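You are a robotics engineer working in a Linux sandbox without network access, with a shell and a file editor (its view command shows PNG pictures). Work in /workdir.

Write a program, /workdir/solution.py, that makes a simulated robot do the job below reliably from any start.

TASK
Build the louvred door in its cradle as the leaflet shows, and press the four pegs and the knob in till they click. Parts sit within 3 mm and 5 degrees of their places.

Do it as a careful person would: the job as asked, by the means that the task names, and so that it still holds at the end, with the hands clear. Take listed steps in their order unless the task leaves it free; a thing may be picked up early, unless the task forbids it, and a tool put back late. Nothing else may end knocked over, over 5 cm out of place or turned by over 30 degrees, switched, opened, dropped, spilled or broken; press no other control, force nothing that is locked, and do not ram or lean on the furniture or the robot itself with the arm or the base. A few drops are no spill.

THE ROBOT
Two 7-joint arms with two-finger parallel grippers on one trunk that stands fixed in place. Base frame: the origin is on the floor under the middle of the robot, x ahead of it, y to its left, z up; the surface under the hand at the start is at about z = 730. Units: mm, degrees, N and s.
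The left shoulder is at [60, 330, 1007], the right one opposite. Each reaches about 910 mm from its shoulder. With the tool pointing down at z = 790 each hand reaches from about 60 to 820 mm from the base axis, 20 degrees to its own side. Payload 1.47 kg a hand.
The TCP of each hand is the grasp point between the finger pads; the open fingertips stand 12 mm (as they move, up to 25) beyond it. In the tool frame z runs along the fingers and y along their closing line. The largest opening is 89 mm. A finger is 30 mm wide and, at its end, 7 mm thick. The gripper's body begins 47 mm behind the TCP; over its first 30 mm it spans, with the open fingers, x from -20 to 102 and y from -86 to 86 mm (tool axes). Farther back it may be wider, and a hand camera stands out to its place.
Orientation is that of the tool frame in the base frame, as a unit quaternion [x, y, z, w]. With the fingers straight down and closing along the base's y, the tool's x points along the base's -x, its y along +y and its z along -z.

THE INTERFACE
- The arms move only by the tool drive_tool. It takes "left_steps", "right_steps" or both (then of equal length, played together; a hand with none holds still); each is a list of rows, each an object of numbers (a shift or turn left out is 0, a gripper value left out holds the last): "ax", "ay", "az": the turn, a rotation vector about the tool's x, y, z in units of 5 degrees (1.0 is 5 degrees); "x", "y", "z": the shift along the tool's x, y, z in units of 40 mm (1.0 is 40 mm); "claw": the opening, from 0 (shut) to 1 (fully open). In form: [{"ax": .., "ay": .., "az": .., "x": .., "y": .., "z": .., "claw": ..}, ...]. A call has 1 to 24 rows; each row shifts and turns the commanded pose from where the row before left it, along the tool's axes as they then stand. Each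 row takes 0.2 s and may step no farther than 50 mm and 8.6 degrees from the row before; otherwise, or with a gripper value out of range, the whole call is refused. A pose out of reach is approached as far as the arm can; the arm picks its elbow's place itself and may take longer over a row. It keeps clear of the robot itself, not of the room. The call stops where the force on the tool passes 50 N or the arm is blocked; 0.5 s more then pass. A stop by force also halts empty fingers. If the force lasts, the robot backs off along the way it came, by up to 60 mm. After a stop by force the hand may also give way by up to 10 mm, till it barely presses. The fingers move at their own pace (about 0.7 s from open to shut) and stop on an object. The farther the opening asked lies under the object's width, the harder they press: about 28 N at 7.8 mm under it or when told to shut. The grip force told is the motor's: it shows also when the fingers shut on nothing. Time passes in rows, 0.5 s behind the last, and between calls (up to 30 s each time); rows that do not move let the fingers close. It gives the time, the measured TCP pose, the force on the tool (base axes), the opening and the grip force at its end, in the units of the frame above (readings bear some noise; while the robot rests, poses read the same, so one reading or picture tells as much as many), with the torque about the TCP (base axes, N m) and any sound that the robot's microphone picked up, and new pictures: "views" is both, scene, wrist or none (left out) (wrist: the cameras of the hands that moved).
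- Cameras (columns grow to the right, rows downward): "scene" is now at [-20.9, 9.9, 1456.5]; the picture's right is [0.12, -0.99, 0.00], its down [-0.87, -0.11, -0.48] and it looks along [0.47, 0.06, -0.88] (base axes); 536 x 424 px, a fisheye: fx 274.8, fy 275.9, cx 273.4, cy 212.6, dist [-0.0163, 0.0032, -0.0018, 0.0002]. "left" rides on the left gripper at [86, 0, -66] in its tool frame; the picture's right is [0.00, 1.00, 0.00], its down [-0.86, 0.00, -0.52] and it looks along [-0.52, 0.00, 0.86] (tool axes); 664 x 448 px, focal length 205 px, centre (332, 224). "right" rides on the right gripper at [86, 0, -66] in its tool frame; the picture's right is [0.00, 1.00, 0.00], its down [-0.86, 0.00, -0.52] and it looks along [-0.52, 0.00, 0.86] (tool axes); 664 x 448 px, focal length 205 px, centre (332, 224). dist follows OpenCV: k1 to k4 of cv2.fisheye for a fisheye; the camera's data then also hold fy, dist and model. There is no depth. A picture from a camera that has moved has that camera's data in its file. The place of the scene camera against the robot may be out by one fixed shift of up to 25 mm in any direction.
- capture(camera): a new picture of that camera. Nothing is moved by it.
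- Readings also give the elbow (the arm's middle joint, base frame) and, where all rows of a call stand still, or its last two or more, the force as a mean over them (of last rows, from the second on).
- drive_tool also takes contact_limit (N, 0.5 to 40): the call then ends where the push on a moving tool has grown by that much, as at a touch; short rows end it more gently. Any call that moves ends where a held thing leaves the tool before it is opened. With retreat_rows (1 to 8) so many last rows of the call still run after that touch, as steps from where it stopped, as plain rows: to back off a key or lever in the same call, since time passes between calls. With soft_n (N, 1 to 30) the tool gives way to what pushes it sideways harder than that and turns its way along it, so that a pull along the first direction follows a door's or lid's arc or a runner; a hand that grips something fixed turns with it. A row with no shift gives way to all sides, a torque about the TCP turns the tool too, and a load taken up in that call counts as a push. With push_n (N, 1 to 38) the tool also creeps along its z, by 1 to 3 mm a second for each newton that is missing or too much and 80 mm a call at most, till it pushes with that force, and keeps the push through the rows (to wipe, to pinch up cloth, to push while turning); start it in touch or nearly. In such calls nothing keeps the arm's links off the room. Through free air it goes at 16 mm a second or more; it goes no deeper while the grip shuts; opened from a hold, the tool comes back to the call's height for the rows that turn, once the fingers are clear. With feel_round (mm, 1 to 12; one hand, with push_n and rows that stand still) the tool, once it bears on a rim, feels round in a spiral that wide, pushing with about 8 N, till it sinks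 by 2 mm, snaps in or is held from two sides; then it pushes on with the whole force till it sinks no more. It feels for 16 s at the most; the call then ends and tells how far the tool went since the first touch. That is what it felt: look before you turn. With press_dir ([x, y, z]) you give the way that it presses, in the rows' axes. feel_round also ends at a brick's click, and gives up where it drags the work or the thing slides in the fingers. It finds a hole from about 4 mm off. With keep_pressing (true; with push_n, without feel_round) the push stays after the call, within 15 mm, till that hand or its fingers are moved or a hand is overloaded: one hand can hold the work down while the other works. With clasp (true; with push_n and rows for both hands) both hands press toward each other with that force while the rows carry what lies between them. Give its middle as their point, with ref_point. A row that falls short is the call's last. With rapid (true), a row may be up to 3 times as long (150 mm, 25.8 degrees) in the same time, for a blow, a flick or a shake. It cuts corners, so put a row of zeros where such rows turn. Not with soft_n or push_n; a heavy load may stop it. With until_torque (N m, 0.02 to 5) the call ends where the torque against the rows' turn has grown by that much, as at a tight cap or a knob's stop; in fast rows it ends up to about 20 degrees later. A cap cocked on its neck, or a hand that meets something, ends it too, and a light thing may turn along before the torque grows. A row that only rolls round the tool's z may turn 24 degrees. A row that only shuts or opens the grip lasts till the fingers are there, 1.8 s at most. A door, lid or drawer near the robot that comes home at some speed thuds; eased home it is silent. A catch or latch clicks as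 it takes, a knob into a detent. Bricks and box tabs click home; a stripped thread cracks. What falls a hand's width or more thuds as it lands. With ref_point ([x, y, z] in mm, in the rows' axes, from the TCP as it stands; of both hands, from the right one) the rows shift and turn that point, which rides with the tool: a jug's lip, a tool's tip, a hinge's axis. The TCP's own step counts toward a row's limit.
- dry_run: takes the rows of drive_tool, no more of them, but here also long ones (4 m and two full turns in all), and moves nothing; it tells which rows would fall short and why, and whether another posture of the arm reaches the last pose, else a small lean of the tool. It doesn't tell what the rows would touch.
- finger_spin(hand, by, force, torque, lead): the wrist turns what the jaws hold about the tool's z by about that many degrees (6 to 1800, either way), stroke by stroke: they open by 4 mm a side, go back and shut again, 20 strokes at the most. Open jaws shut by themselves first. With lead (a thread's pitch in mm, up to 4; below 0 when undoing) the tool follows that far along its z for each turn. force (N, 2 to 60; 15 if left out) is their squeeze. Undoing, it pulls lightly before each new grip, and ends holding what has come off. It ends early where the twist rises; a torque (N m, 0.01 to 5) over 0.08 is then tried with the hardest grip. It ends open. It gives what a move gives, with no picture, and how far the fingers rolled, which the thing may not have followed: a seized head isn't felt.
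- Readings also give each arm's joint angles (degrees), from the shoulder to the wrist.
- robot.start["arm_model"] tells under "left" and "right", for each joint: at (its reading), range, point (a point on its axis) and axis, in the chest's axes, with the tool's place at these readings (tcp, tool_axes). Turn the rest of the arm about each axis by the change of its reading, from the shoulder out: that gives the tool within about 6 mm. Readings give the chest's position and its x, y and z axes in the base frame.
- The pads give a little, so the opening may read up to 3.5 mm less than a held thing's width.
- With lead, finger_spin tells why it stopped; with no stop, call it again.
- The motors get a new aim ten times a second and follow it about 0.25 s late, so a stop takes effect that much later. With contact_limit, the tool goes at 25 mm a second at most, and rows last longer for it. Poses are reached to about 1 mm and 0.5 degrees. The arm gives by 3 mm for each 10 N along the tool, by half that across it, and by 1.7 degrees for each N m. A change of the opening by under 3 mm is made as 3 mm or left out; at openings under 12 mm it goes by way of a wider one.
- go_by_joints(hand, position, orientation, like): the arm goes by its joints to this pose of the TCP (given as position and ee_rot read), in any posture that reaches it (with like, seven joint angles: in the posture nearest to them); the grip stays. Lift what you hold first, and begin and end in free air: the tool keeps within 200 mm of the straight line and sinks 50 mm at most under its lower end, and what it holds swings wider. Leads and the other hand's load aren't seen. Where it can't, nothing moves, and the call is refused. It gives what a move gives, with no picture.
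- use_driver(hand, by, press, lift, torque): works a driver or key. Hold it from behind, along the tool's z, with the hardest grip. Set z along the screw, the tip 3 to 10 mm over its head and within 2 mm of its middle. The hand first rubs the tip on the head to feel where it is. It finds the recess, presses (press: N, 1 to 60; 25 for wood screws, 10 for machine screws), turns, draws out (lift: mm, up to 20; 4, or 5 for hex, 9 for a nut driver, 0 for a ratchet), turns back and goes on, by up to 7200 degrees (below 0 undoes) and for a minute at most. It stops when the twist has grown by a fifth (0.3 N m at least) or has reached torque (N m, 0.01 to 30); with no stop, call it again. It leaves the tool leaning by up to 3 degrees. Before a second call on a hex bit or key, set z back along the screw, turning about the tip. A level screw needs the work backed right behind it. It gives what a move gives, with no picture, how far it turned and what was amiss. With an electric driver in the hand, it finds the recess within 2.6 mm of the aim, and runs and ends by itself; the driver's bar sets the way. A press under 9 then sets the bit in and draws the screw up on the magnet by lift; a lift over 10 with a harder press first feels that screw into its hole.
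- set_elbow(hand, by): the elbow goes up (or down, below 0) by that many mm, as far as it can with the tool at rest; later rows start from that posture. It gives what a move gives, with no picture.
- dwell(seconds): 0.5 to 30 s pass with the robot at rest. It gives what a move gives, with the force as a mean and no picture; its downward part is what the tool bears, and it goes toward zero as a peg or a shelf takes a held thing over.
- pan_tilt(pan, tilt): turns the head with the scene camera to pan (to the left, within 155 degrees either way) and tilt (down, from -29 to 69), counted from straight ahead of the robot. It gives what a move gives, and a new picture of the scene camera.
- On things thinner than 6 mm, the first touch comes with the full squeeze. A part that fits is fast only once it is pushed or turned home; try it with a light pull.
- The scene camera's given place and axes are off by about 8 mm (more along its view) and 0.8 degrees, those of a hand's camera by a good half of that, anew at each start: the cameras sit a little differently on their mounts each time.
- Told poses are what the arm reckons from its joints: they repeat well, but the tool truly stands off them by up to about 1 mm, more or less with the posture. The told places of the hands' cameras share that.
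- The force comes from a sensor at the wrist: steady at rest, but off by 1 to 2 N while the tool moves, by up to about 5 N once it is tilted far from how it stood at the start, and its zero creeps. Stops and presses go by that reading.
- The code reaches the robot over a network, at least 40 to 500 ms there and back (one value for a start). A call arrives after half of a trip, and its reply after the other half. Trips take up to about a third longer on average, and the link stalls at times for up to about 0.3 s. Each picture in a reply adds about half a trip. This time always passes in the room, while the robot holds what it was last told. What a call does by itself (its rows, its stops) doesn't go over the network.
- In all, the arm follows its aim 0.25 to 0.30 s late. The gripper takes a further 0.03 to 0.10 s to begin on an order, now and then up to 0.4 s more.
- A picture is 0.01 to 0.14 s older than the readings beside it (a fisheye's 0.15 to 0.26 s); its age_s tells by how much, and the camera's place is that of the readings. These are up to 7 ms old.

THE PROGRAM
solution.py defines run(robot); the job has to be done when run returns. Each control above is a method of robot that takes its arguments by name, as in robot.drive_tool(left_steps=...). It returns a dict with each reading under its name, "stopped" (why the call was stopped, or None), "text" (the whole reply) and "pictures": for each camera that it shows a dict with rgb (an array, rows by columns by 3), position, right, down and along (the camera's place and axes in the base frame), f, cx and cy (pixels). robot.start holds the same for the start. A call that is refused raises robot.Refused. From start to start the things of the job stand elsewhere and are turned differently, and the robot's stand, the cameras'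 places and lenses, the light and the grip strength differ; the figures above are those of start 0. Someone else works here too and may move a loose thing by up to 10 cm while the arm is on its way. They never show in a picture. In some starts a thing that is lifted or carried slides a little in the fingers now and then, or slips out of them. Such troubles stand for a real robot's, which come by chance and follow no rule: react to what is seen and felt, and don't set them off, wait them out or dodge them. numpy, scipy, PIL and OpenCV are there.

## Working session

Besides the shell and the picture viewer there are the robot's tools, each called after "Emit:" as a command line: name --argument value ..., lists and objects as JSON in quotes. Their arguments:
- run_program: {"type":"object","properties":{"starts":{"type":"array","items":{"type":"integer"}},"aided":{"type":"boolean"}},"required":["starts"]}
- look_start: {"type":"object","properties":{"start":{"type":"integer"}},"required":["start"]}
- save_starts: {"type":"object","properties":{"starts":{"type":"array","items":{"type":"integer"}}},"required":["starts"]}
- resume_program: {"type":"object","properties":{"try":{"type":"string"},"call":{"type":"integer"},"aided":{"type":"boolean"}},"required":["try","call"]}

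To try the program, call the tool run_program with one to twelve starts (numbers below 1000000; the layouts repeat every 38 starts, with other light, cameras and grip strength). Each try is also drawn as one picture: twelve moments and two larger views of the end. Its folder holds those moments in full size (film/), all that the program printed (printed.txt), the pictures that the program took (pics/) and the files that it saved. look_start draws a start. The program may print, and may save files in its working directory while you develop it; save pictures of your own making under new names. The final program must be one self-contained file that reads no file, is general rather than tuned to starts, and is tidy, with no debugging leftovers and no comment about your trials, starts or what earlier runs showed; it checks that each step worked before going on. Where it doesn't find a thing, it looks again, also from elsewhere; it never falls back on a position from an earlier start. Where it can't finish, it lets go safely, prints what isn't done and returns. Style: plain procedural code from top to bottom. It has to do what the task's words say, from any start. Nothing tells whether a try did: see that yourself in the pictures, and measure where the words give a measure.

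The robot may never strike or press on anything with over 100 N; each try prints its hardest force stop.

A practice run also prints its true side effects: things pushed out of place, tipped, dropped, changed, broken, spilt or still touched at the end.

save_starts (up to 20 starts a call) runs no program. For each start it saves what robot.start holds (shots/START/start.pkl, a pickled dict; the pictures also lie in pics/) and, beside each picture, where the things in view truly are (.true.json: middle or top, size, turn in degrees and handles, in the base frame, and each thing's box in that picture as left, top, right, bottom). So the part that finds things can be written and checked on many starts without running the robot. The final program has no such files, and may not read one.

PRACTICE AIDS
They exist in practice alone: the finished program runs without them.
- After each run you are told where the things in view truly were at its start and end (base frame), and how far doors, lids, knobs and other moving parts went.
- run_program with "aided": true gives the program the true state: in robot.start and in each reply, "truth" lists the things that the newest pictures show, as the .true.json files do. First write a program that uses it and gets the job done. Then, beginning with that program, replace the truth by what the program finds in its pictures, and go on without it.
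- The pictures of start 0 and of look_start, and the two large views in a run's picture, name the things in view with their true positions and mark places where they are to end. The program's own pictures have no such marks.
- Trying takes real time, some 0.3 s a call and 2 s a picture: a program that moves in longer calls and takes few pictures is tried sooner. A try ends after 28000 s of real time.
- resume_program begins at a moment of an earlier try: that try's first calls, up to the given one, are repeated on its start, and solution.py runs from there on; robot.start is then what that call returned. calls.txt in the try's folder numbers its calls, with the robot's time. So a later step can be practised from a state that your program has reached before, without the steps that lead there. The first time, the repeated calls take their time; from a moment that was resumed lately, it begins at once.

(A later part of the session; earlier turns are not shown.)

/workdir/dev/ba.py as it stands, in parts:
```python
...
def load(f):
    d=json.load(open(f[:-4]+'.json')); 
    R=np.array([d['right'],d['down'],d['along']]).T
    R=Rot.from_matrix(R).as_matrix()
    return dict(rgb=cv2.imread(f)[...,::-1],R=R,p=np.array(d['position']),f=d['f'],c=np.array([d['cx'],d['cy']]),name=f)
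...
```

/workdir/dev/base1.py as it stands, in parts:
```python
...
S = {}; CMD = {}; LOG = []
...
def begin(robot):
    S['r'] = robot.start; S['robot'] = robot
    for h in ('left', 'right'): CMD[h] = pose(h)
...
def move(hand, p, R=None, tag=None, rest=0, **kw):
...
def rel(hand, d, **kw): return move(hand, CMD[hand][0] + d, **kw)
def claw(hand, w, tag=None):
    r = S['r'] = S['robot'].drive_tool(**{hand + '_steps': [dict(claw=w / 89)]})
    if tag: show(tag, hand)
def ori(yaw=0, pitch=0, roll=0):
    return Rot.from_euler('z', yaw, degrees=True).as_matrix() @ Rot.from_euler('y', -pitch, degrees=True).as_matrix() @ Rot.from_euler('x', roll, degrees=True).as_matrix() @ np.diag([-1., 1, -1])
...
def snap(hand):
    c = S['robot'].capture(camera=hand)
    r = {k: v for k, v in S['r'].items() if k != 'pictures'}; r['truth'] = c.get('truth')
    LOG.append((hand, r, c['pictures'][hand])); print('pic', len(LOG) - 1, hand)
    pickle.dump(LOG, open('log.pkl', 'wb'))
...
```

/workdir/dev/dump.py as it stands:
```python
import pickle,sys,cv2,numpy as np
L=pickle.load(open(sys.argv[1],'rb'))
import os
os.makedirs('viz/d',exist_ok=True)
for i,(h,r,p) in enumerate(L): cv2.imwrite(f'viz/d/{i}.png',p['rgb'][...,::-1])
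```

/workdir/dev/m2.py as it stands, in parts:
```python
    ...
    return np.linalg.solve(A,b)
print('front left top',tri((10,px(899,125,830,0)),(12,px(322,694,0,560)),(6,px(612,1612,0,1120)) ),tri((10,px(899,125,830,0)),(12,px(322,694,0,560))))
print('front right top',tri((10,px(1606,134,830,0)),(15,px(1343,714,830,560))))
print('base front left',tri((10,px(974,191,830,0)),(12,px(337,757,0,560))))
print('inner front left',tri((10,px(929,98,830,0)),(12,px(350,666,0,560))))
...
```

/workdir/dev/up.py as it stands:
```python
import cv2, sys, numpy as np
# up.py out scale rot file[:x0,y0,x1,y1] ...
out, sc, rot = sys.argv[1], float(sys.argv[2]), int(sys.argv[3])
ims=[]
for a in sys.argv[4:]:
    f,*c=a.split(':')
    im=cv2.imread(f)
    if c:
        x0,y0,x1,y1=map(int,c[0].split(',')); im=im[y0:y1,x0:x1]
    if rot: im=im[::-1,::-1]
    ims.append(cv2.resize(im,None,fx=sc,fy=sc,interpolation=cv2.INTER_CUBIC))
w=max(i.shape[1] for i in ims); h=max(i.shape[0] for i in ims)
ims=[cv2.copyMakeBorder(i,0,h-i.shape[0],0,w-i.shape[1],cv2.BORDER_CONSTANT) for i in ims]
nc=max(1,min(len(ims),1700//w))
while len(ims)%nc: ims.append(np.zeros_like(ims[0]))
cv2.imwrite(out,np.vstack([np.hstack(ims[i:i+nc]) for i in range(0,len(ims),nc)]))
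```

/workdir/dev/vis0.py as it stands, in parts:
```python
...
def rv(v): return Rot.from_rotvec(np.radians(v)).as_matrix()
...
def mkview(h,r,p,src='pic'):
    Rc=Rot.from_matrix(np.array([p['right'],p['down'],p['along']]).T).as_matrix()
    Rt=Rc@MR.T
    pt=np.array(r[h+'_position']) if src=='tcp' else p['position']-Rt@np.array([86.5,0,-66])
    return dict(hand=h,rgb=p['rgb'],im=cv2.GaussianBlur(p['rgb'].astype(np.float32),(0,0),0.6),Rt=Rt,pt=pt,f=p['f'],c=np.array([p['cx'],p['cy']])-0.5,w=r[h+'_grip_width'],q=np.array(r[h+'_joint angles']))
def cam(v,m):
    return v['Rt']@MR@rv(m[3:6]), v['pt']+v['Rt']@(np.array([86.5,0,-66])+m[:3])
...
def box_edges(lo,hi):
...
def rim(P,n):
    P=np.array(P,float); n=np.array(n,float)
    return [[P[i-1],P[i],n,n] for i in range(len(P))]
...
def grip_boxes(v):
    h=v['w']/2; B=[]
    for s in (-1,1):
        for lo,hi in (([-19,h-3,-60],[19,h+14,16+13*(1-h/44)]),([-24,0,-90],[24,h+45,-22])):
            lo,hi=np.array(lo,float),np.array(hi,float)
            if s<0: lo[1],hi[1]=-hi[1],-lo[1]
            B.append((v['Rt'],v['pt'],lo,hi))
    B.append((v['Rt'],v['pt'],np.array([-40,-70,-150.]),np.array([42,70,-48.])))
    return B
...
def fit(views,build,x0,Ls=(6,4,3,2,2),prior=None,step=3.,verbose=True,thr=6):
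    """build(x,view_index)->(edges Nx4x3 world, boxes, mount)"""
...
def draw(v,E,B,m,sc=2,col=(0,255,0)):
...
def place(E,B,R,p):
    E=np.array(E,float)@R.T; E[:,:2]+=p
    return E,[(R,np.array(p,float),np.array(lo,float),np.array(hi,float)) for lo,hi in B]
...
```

View /workdir/viz/a.png

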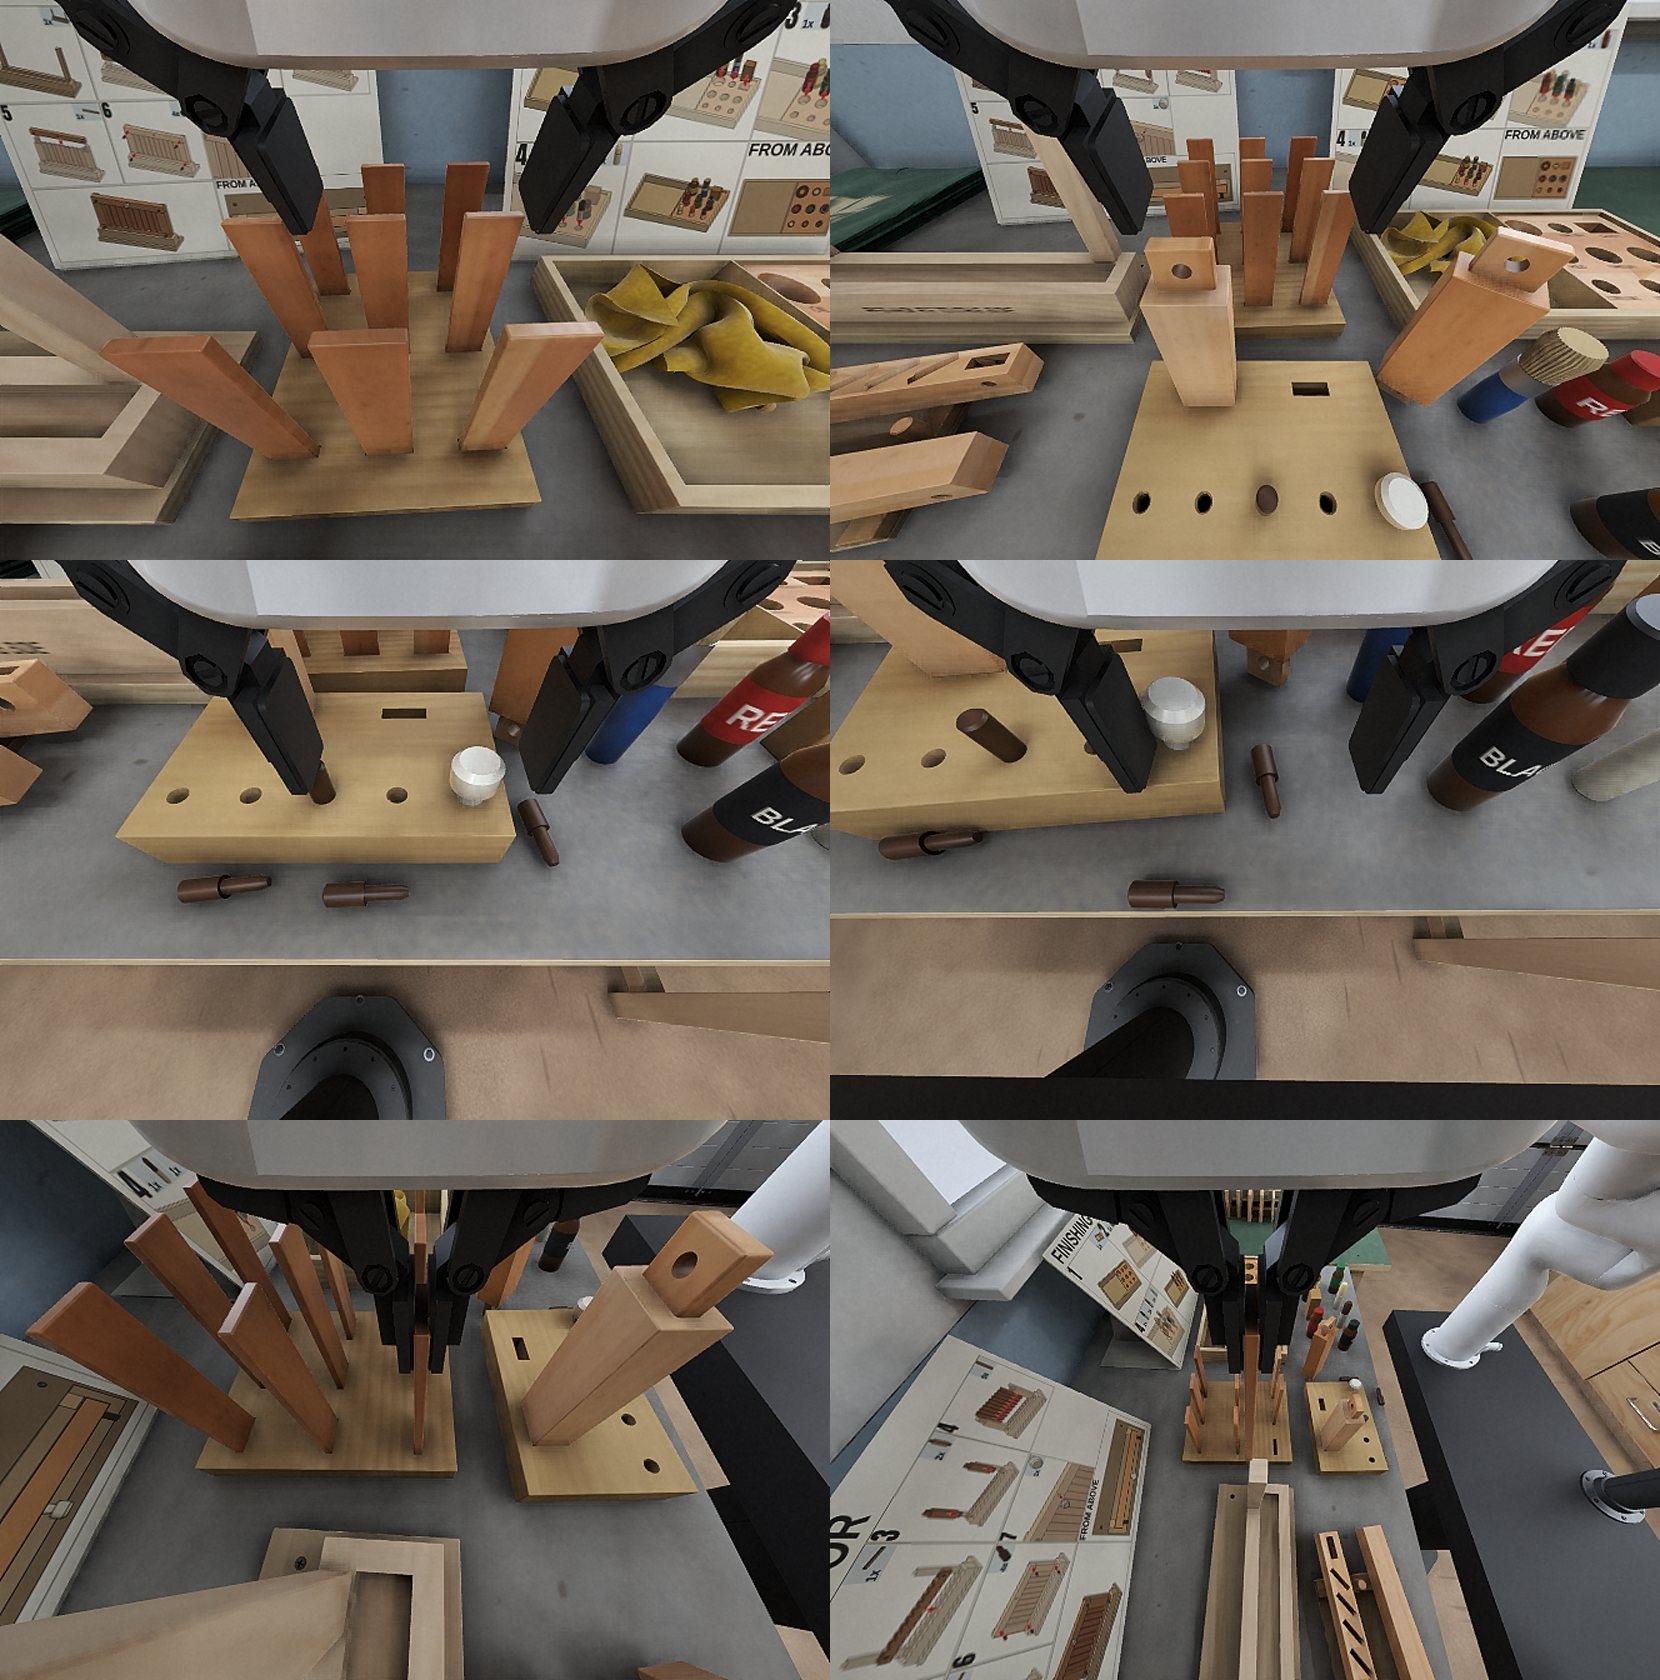

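View /workdir/viz/b.png

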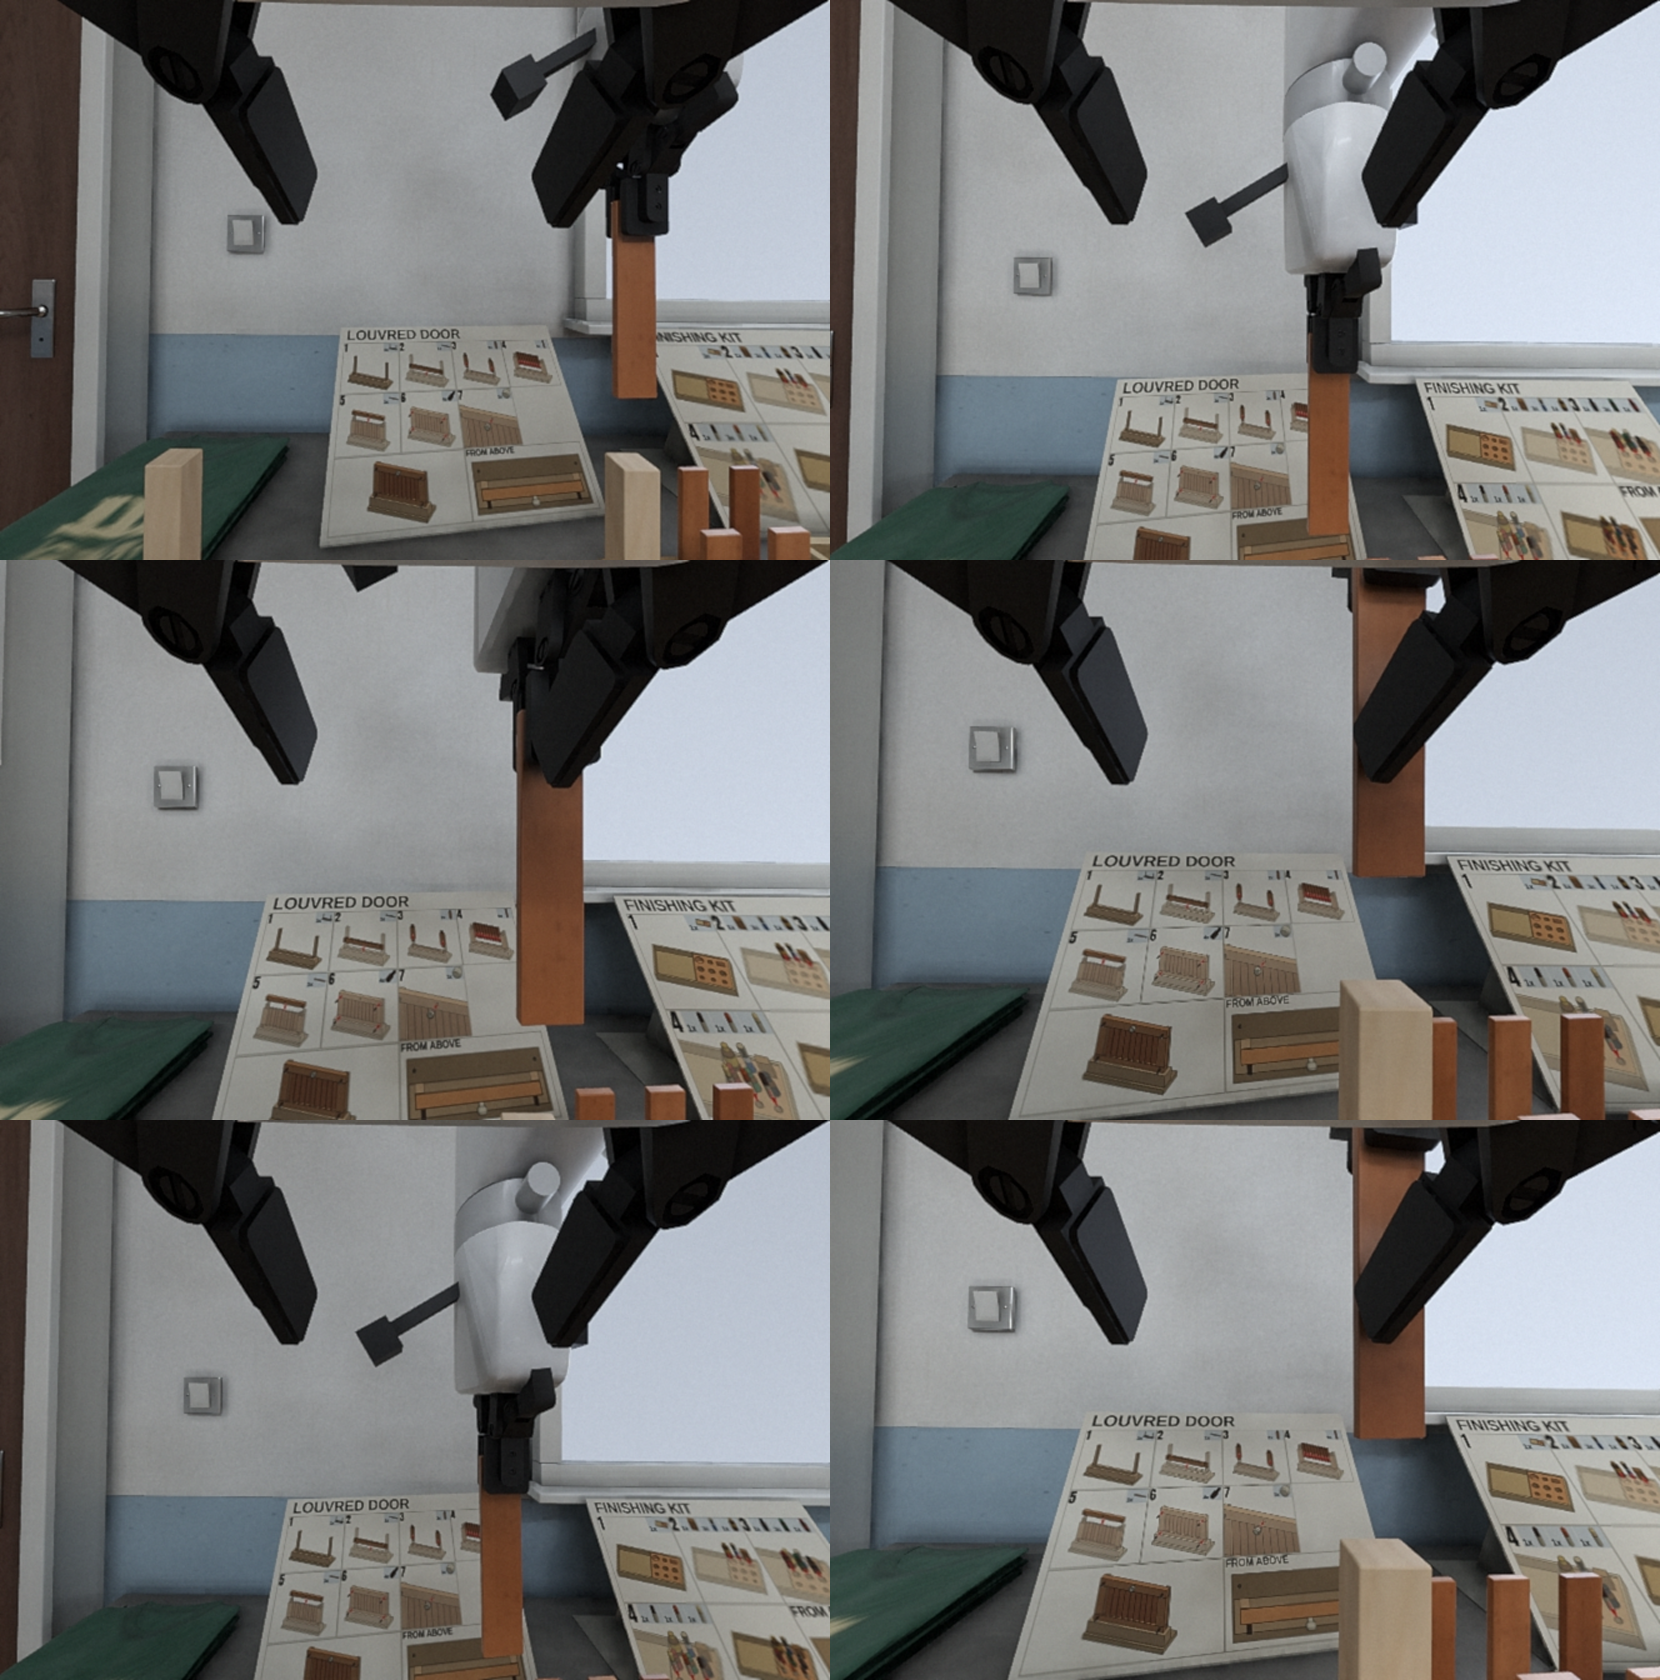

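```bash
cd /workdir
cat > dev/m3.py <<'EOF'
import sys; sys.path.insert(0,'dev')
from vis0 import *
L=pickle.load(open('runs/005_start0/log.pkl','rb'))
views=[mkview(*l,'tcp') for l in L[:17]]
def rect(c,l,w,a,z):
    u=np.array([-np.sin(np.radians(a)),np.cos(np.radians(a)),0]); n=np.array([u[1],-u[0],0]); c=np.array([0,c,z])
    return rim([c+u*l/2+n*w/2,c+u*l/2-n*w/2,c-u*l/2-n*w/2,c-u*l/2+n*w/2],[0,0,1])
def circ(c,r,k=12):
    t=np.arange(k)*2*np.pi/k; r=r/np.cos(np.pi/k)**0.5
    return rim(np.c_[np.full(k,c[0]),c[1]+r*np.cos(t),c[2]+r*np.sin(t)],[-1,0,0])
names='mx my mz rx ry rz  hx hy hz hyaw kx ky kz kyaw  pitch sl sw sa mp ml mw hy1 hz1 hr kz1 kz2 kr  cx cy cz cyaw ol ow0 ow1 il iw bz bl bx0 bx1 px0 px1 py0 py1 pz  T H Ln'.split()
x0=[-5.5,3.3,5,-.4,0,-.5, 377,255.5,765,10,310,243.6,764.6,10, 28,29.5,5.4,35,150,28,10,150,5,4,-5,0,4, 501,221,790,0, 180,-31,31,165,16, 742,185,-46,70, 16,36,145,165,960, 14,17,170]
def build(x,k):
    d=dict(zip(names,x)); g=lambda s:[d[n] for n in s.split()]
    bx=([-d['T'],-d['Ln'],-d['H']],[d['T'],d['Ln'],d['H']])
    E=box_edges(*bx); K=list(E)
    for i in range(9): E+=rect((i-4)*d['pitch'],d['sl'],d['sw'],d['sa'],d['H'])
    for s in (-1,1):
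        E+=rect(s*d['mp'],d['ml'],d['mw'],0,d['H'])+circ([-14,s*d['hy1'],d['hz1']],d['hr']); K+=circ([-14,s*d['hy1'],d['kz1']],d['hr'])
    K+=circ([-14,0,d['kz2']],d['kr'])
    E1,B1=place(E,[bx],rv([0,0,d['hyaw']]),g('hx hy hz')); E2,B2=place(K,[bx],rv([0,0,d['kyaw']]),g('kx ky kz'))
    z=d['cz']; bs=[([d['ow0'],-d['ol'],d['bz']],[d['ow1'],d['ol'],z]),([d['bx0'],-d['bl'],732],[d['bx1'],d['bl'],d['bz']]),([d['px0'],d['py0'],z],[d['px1'],d['py1'],d['pz']]),([d['px0'],-d['py1'],z],[d['px1'],-d['py0'],d['pz']])]
    C=sum([box_edges(*b) for b in bs],[])+rect(0,2*d['il'],2*d['iw'],0,z)
    E3,B3=place(C,bs,rv([0,0,d['cyaw']]),[d['cx'],d['cy'],0])
    return np.concatenate([E1,E2,E3]),B1+B2+B3,x[:6]
if __name__=='__main__':
    x=np.array(x0,float)
    cv2.imwrite('viz/a.png',np.vstack([np.hstack([draw(views[k],*build(x,k),sc=1) for k in ks]) for ks in ((0,1),(6,5),(10,4))]))
EOF
time python3 dev/m3.py
```

```text
real	0m0.978s
user	0m0.927s
sys	0m0.177s
```

View /workdir/viz/a.png

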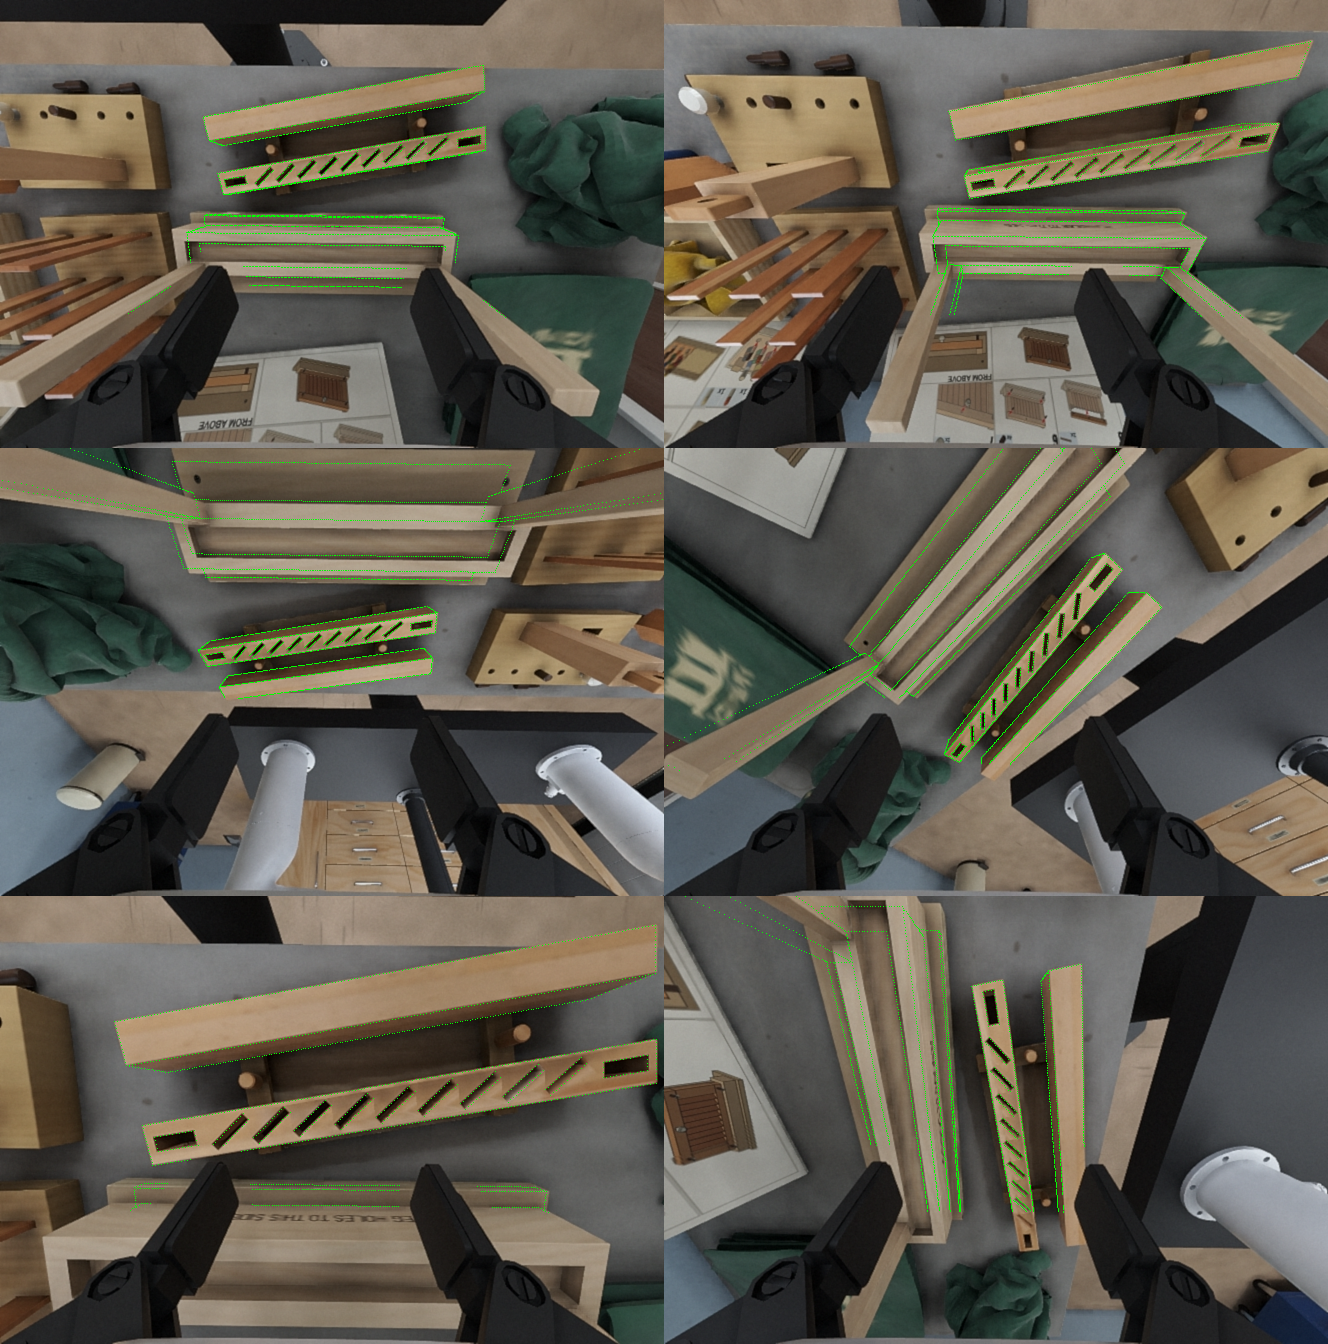

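```bash
cd /workdir; python3 - <<'EOF'
import re
s=open('dev/vis0.py').read()
s=s.replace("(([-19,h-3,-60],[19,h+14,16+13*(1-h/44)]),([-24,0,-90],[24,h+45,-22]))","(([-17,h-2,-50],[17,h+12,14+13*(1-h/44)]),([-21,h,-70],[21,h+32,-27+13*(1-h/44)]))")
s=s.replace("np.array([-40,-70,-150.]),np.array([42,70,-48.])","np.array([-40,-60,-150.]),np.array([36,60,-55.])")
open('dev/vis0.py','w').write(s)
EOF
cat > dev/m4.py <<'EOF'
exec(open('dev/m3.py').read().split("if __name__")[0])
m=np.array(x0[:6])
def tri(*obs):
    A=np.zeros((3,3)); b=np.zeros(3)
    for k,uv in obs:
        Rc,C=cam(views[k],m); d=Rc@np.r_[(np.array(uv)-views[k]['c'])/205.3,1]; d/=np.linalg.norm(d); M=np.eye(3)-np.outer(d,d); A+=M; b+=M@C
    return np.linalg.solve(A,b)
print('front right top',tri((0,(175,228)),(1,(255,226)),(6,(518,128)),(10,(44,341))))
print('front left top',tri((0,(453,230)),(1,(541,237)),(6,(190,124)),(10,(609,348))))
print('base front right',tri((0,(192,212)),(1,(263,206)),(10,(108,287))))
print('base front left',tri((0,(443,214)),(1,(520,214)),(10,(548,295))))
print('post right top',tri((0,(12,400)),(1,(219,428))), tri((0,(578,408)),(5,(15,330))))
x=np.array(x0,float)
for n,v in dict(cx=500,cy=215,cz=791,ol=187,il=171,iw=16,bl=192,bx0=-44,bx1=80,px0=15,px1=35,py0=145,py1=170,pz=955).items(): x[names.index(n)]=v
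x=fit(views,build,x,Ls=(8,6,5,4,3,2,2),thr=4)
print({n:round(float(v),2) for n,v in zip(names,x)})
pickle.dump(x,open('dev/xc.pkl','wb'))
cv2.imwrite('viz/a.png',np.vstack([np.hstack([draw(views[k],*build(x,k),sc=1) for k in ks]) for ks in ((0,1),(6,5),(10,15))]))
EOF
time python3 dev/m4.py
```

```text
front right top [464.4   21.16 789.12]
front left top [464.48 391.47 795.34]
base front right [446.74  24.78 750.66]
base front left [449.64 396.56 752.65]
post right top [531.55  45.02 957.16] [521.02 367.71 963.02]
med [0.14, 0.16, 0.28, 0.13, 0.15, 0.12, 0.12, 0.11, 0.15, 0.36, 0.28, 0.21, 0.27, 0.29, 0.32, 0.34, 0.41] n 27450
{'mx': -6.76, 'my': 4.0, 'mz': 6.89, 'rx': -0.3, 'ry': -0.2, 'rz': -0.46, 'hx': 376.91, 'hy': 255.14, 'hz': 764.7, 'hyaw': 9.89, 'kx': 310.07, 'ky': 243.76, 'kz': 764.32, 'kyaw': 9.91, 'pitch': 27.87, 'sl': 29.54, 'sw': 5.49, 'sa': 35.15, 'mp': 149.58, 'ml': 27.65, 'mw': 9.69, 'hy1': 150.03, 'hz1': 5.76, 'hr': 4.08, 'kz1': -4.01, 'kz2': 3.94, 'kr': 4.74, 'cx': 494.63, 'cy': 209.62, 'cz': 792.54, 'cyaw': -0.15, 'ol': 184.68, 'ow0': -29.98, 'ow1': 33.66, 'il': 170.13, 'iw': 14.16, 'bz': 749.13, 'bl': 188.92, 'bx0': -45.28, 'bx1': 83.92, 'px0': 16.62, 'px1': 33.7, 'py0': 145.96, 'py1': 170.08, 'pz': 954.22, 'T': 13.93, 'H': 16.57, 'Ln': 169.45}
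real	0m41.127s
user	0m49.676s
sys	0m0.328s
```

View /workdir/viz/a.png

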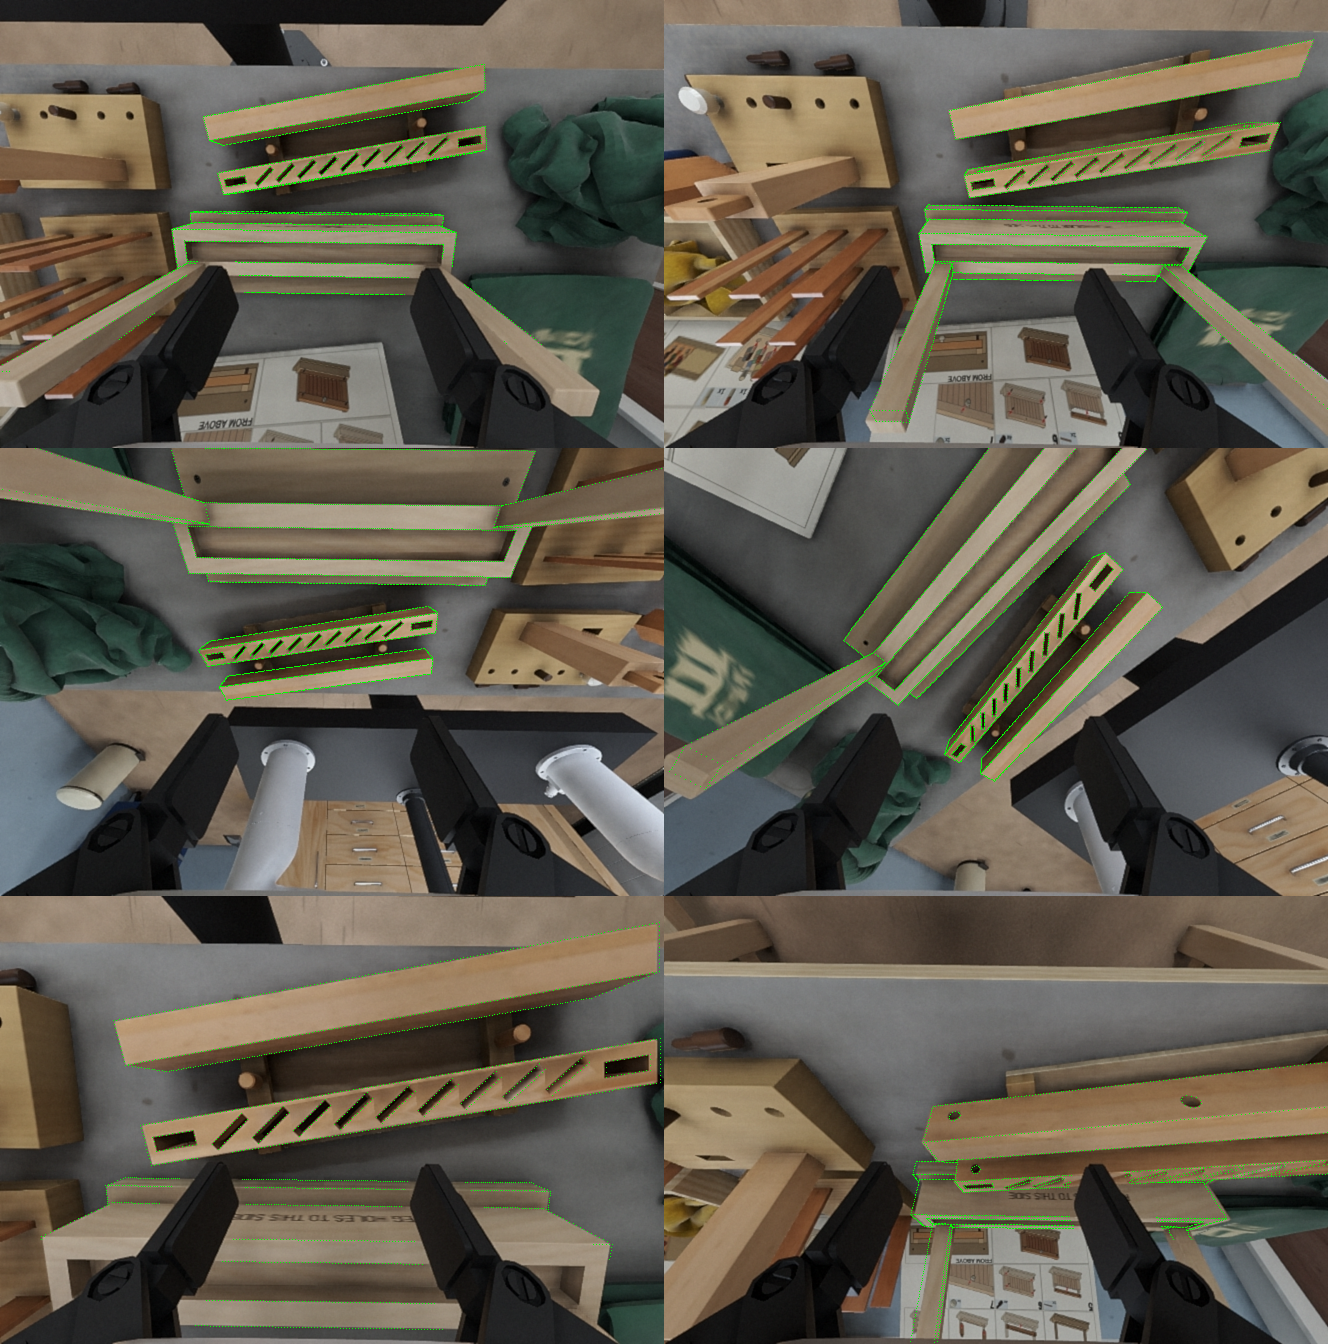

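```bash
cd /workdir
cat > dev/e4.py <<'EOF'
def run(robot):
    begin(robot); h = 'left'
    move(h, [376.9, 255.1, 960], ori(60), claw=0.55)
    move(h, [376.9, 255.1, 830], ori(99.9), rest=2); snap(h)
    move(h, [376.9, 255.1, 786], rest=2, tag='at'); snap(h)
    claw(h, 0, 'shut'); snap(h)
    rel(h, [0, 0, 60], step=15, tag='up', rest=2); snap(h)
    c = np.array([494.6, 209.6, 838.])
    move(h, c + [-15, 0, 8], ori(89.85), rest=2, step=20, tag='near'); snap(h)
    move(h, c, rest=2, tag='over'); snap(h)
    for d in ([0, 0], [-1, 0], [-2, 0], [1, 0], [0, 1], [0, 2], [0, -1], [0, -2], [0, 3], [0, -3]):
        move(h, c + np.r_[d, 0], ori(89.85), rest=2, tag=f'over {d}')
        rel(h, [0, 0, -30], step=3, contact_limit=5, tag='  down')
        if d == [0, 0]: print(S['r']['text']); snap(h)
        p = CMD[h][0].copy(); p[2] = 840; move(h, p, step=10)
EOF
cat dev/base1.py dev/e4.py > solution.py
```

```text
(no output)
```

Emit:
run_program --starts '[0]' --aided true

```text
start 0: the program ran to its end; ended at 59 s after 44 calls; force stops 0; side effects: door lower is still touched; picture: runs/007_start0/film.png
truly, at the start (base frame, mm): hinge stile middle [377.0, 256.0, 763.0], turned -80.0 degrees; knob stile middle [310.0, 244.0, 763.0], turned -80.0 degrees; tenoned rail middle [390.0, -70.0, 820.0], turned -90.0 degrees; tenoned rail middle [401.0, -232.0, 814.0], turned -127.0 degrees; louvre slat middle [482.0, -51.0, 808.0], turned -87.0 degrees; louvre slat middle [485.0, -111.0, 808.0], turned -87.0 degrees; louvre slat middle [488.0, -171.0, 808.0], turned -87.0 degrees; louvre slat middle [552.0, -48.0, 808.0], turned -87.0 degrees; louvre slat middle [555.0, -108.0, 808.0], turned -87.0 degrees; louvre slat middle [558.0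, -168.0, 808.0], turned -87.0 degrees; louvre slat middle [622.0, -45.0, 808.0], turned -87.0 degrees; louvre slat middle [625.0, -105.0, 808.0], turned -87.0 degrees; louvre slat middle [628.0, -165.0, 808.0], turned -87.0 degrees; walnut peg middle [276.0, -133.0, 736.0], turned -87.0 degrees; walnut peg middle [279.0, -60.0, 736.0], turned -83.0 degrees; walnut peg middle [320.0, -110.0, 759.0], turned 90.0 degrees
truly, at the end (base frame, mm): hinge stile middle [495.0, 207.0, 816.0], turned -90.0 degrees; knob stile middle [310.0, 244.0, 763.0], turned -80.0 degrees; tenoned rail middle [390.0, -70.0, 820.0], turned -90.0 degrees; tenoned rail middle [401.0, -232.0, 814.0], turned -127.0 degrees; louvre slat middle [482.0, -51.0, 808.0], turned -87.0 degrees; louvre slat middle [485.0, -111.0, 808.0], turned -87.0 degrees; louvre slat middle [488.0, -171.0, 808.0], turned -87.0 degrees; louvre slat middle [552.0, -48.0, 808.0], turned -87.0 degrees; louvre slat middle [555.0, -108.0, 808.0], turned -87.0 degrees; louvre slat middle [558.0, -168.0, 808.0], turned -87.0 degrees; louvre slat middle [622.0, -45.0, 808.0], turned -87.0 degrees; louvre slat middle [625.0, -105.0, 808.0], turned -87.0 degrees; louvre slat middle [628.0, -165.0, 808.0], turned -87.0 degrees; walnut peg middle [276.0, -133.0, 736.0], turned -87.0 degrees; walnut peg middle [279.0, -60.0, 736.0], turned -83.0 degrees; walnut peg middle [320.0, -110.0, 759.0], turned 90.0 degrees
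-1.7] M=[0.04, 0.01, 0.0] w=28.0/28.1 dp=[ 0.6 -0.5 -0.7] dr=[0.   0.16 0.07]
  down t=36.1 [495.1 210.  820.5] F=[0.1, -0.2, -2.0] M=[0.02, 0.02, 0.01] w=28.0/28.0 dp=[ 0.5 -0.6 12.5] dr=[0.   0.16 0.15] stopped in row 8 (left hand): the force on the tool changed by as much as was asked; the commanded pose now lies on the row's line, as far along as the tool got
over [0, 2] t=38.6 [494.6 211.3 837.8] F=[-0.1, -0.1, -1.9] M=[0.01, 0.0, 0.01] w=28.0/28.3 dp=[ 0.  -0.3 -0.2] dr=[0.   0.   0.07]
  down t=40.6 [495.  211.7 826.3] F=[-0.3, -0.1, 0.0] M=[-0.2, 0.02, -0.04] w=28.0/28.0 dp=[ 0.4  0.1 18.3] dr=[ 0.32 -0.   -0.01] stopped in row 6 (left hand): the force on the tool changed by as much as was asked; the commanded pose now lies on the row's line, as far along as the tool got
over [0, -1] t=43.1 [494.9 208.6 837.8] F=[0.0, -0.2, -1.6] M=[0.03, 0.01, 0.01] w=28.0/27.8 dp=[ 0.3  0.  -0.2] dr=[-0.16  0.   -0.01]
  down t=45.5 [494.4 209.2 820.1] F=[-0.4, -0.3, -1.3] M=[0.14, -0.01, 0.03] w=28.0/28.1 dp=[-0.2  0.6 12.1] dr=[-0.65  0.    0.07] stopped in row 8 (left hand): the force on the tool changed by as much as was asked; the commanded pose now lies on the row's line, as far along as the tool got
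over [0, -2] t=48.1 [494.6 207.2 837.9] F=[0.0, -0.2, -1.7] M=[0.03, 0.01, 0.0] w=28.0/27.5 dp=[ 0.  -0.4 -0.1] dr=[-0.08 -0.08 -0.01]
  down t=49.7 [494.4 207.1 831.3] F=[-0.2, 0.0, -1.8] M=[0.01, -0.02, 0.01] w=28.0/27.5 dp=[-0.2 -0.5 23.3] dr=[ 0.08  0.08 -0.01] stopped in row 4 (left hand): the force on the tool changed by as much as was asked; the commanded pose now lies on the row's line, as far along as the tool got
over [0, 3] t=52.0 [494.9 212.3 838.4] F=[0.1, -0.1, -1.9] M=[0.02, 0.02, 0.01] w=28.0/27.9 dp=[ 0.3 -0.3  0.4] dr=[ 0.16 -0.   -0.01]
  down t=54.0 [494.8 212.4 826.3] F=[-0.2, -0.3, -0.8] M=[0.16, 0.01, 0.05] w=28.0/27.7 dp=[ 0.2 -0.2 18.3] dr=[ 0.32 -0.   -0.01] stopped in row 7 (left hand): the force on the tool changed by as much as was asked; the commanded pose now lies on the row's line, as far along as the tool got
over [0, -3] t=56.6 [494.4 206.1 837.1] F=[0.2, -0.1, -1.8] M=[0.03, 0.03, 0.01] w=28.0/27.9 dp=[-0.2 -0.5 -0.9] dr=[-0.32  0.   -0.01]
  down t=58.1 [494.3 206.3 832. ] F=[0.1, 0.2, -0.9] M=[-0.07, 0.01, 0.02] w=28.0/27.5 dp=[-0.3 -0.3 24. ] dr=[-0.49  0.   -0.01] stopped in row 4 (left hand): the force on the tool changed by as much as was asked; the commanded pose now lies on the row's line, as far along as the tool got
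```

```bash
cd /workdir; D=$(ls -d runs/* | tail -1); head -c 2200 $D/printed.txt; python3 dev/dump.py $D/log.pkl; python3 dev/up.py viz/a.png 1.25 1 viz/d/{1,3,5,6}.png
```

```text
pic 0 left
at t=6.4 [377.2 255.4 786.4] F=[0.0, -0.3, 0.2] M=[0.05, 0.0, 0.0] w=48.8/0.1 dp=[0.3 0.3 0.4] dr=[ 0.01 -0.16  0.  ]
pic 1 left
shut t=8.1 [377.1 255.4 786.2] F=[0.2, -0.4, 0.2] M=[0.02, -0.02, -0.05] w=28.0/27.6 dp=[0.2 0.3 0.2] dr=[ 0.01 -0.16  0.  ]
pic 2 left
up t=10.4 [377.  255.2 846.5] F=[0.1, 0.0, -1.8] M=[0.0, 0.02, 0.0] w=28.0/27.8 dp=[0.1 0.1 0.5] dr=[ 0.09 -0.07  0.  ]
pic 3 left
near t=13.2 [479.9 209.2 846. ] F=[0.2, -0.2, -1.8] M=[0.03, 0.04, 0.0] w=28.0/28.2 dp=[ 0.3 -0.4  0. ] dr=[ 0.16 -0.    0.15]
pic 4 left
over t=14.9 [495.1 209.3 838.2] F=[-0.2, -0.2, -1.9] M=[0.03, -0.03, 0.0] w=28.0/28.2 dp=[ 0.5 -0.3  0.2] dr=[ 0.16 -0.    0.23]
pic 5 left
over [0, 0] t=16.6 [495.  209.4 837.7] F=[-0.1, -0.2, -1.7] M=[0.02, -0.01, 0.0] w=28.0/28.1 dp=[ 0.4 -0.2 -0.3] dr=[ 0.16 -0.    0.15]
  down t=18.2 [495.  209.1 831.4] F=[-0.5, 0.1, -1.5] M=[-0.05, 0.02, -0.08] w=28.0/28.4 dp=[ 0.4 -0.5 23.4] dr=[ 0.16 -0.    0.15] stopped in row 5 (left hand): the force on the tool changed by as much as was asked; the commanded pose now lies on the row's line, as far along as the tool got
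clock: 18.2
left_position: [495.0, 209.1, 831.4]
left_ee_rot: [-0.707, 0.707, 0.001, 0.001]
left_force: [-0.5, 0.1, -1.5]
left_moment: [-0.05, 0.02, -0.08]
left_grip_width: 28.0
left_finger_force: 28.4
left_joint angles: [20.8, 8.5, -5.2, 131.2, 1.1, 40.4, -75.2]
left_elbow: [150.1, 300.9, 1288.9]
right_position: [367.8, -134.2, 1081.6]
right_ee_rot: [-0.001, 1.0, 0.0, 0.0]
right_force: [-0.1, 0.0, 0.8]
right_moment: [0.0, -0.01, 0.01]
right_grip_width: 88.8
right_finger_force: 0.1
right_joint angles: [60.3, -24.1, -22.0, 119.6, -8.9, 83.0, -138.9]
right_elbow: [40.1, -405.0, 1294.0]
left joints allow a turn about the tool's z of: [100.0, -290.0]
chest position: [-0.3, 0.1, 1007.0]
chest axes: [[1.0, 0.0, 0.0001], [0.0, 1.0, 0.0], [-0.0001, 0.0, 1.0]]
head pan, tilt: [7.0, 61.6]
stopped in row 5 (left hand): the force on the tool changed by as much as was asked; the commanded pose now lies on the row's line, as far along as the tool got
pic 6 left
over [-1, 0] t=20.9 [493.7 210.1 838.3] F=[0.1, -0.3, -1.7] M=[0.04, 0.02, 0.01] w=28.0/28.2 dp=[0.1 0.5 0.3] dr=[ 0.16 -0. 
```

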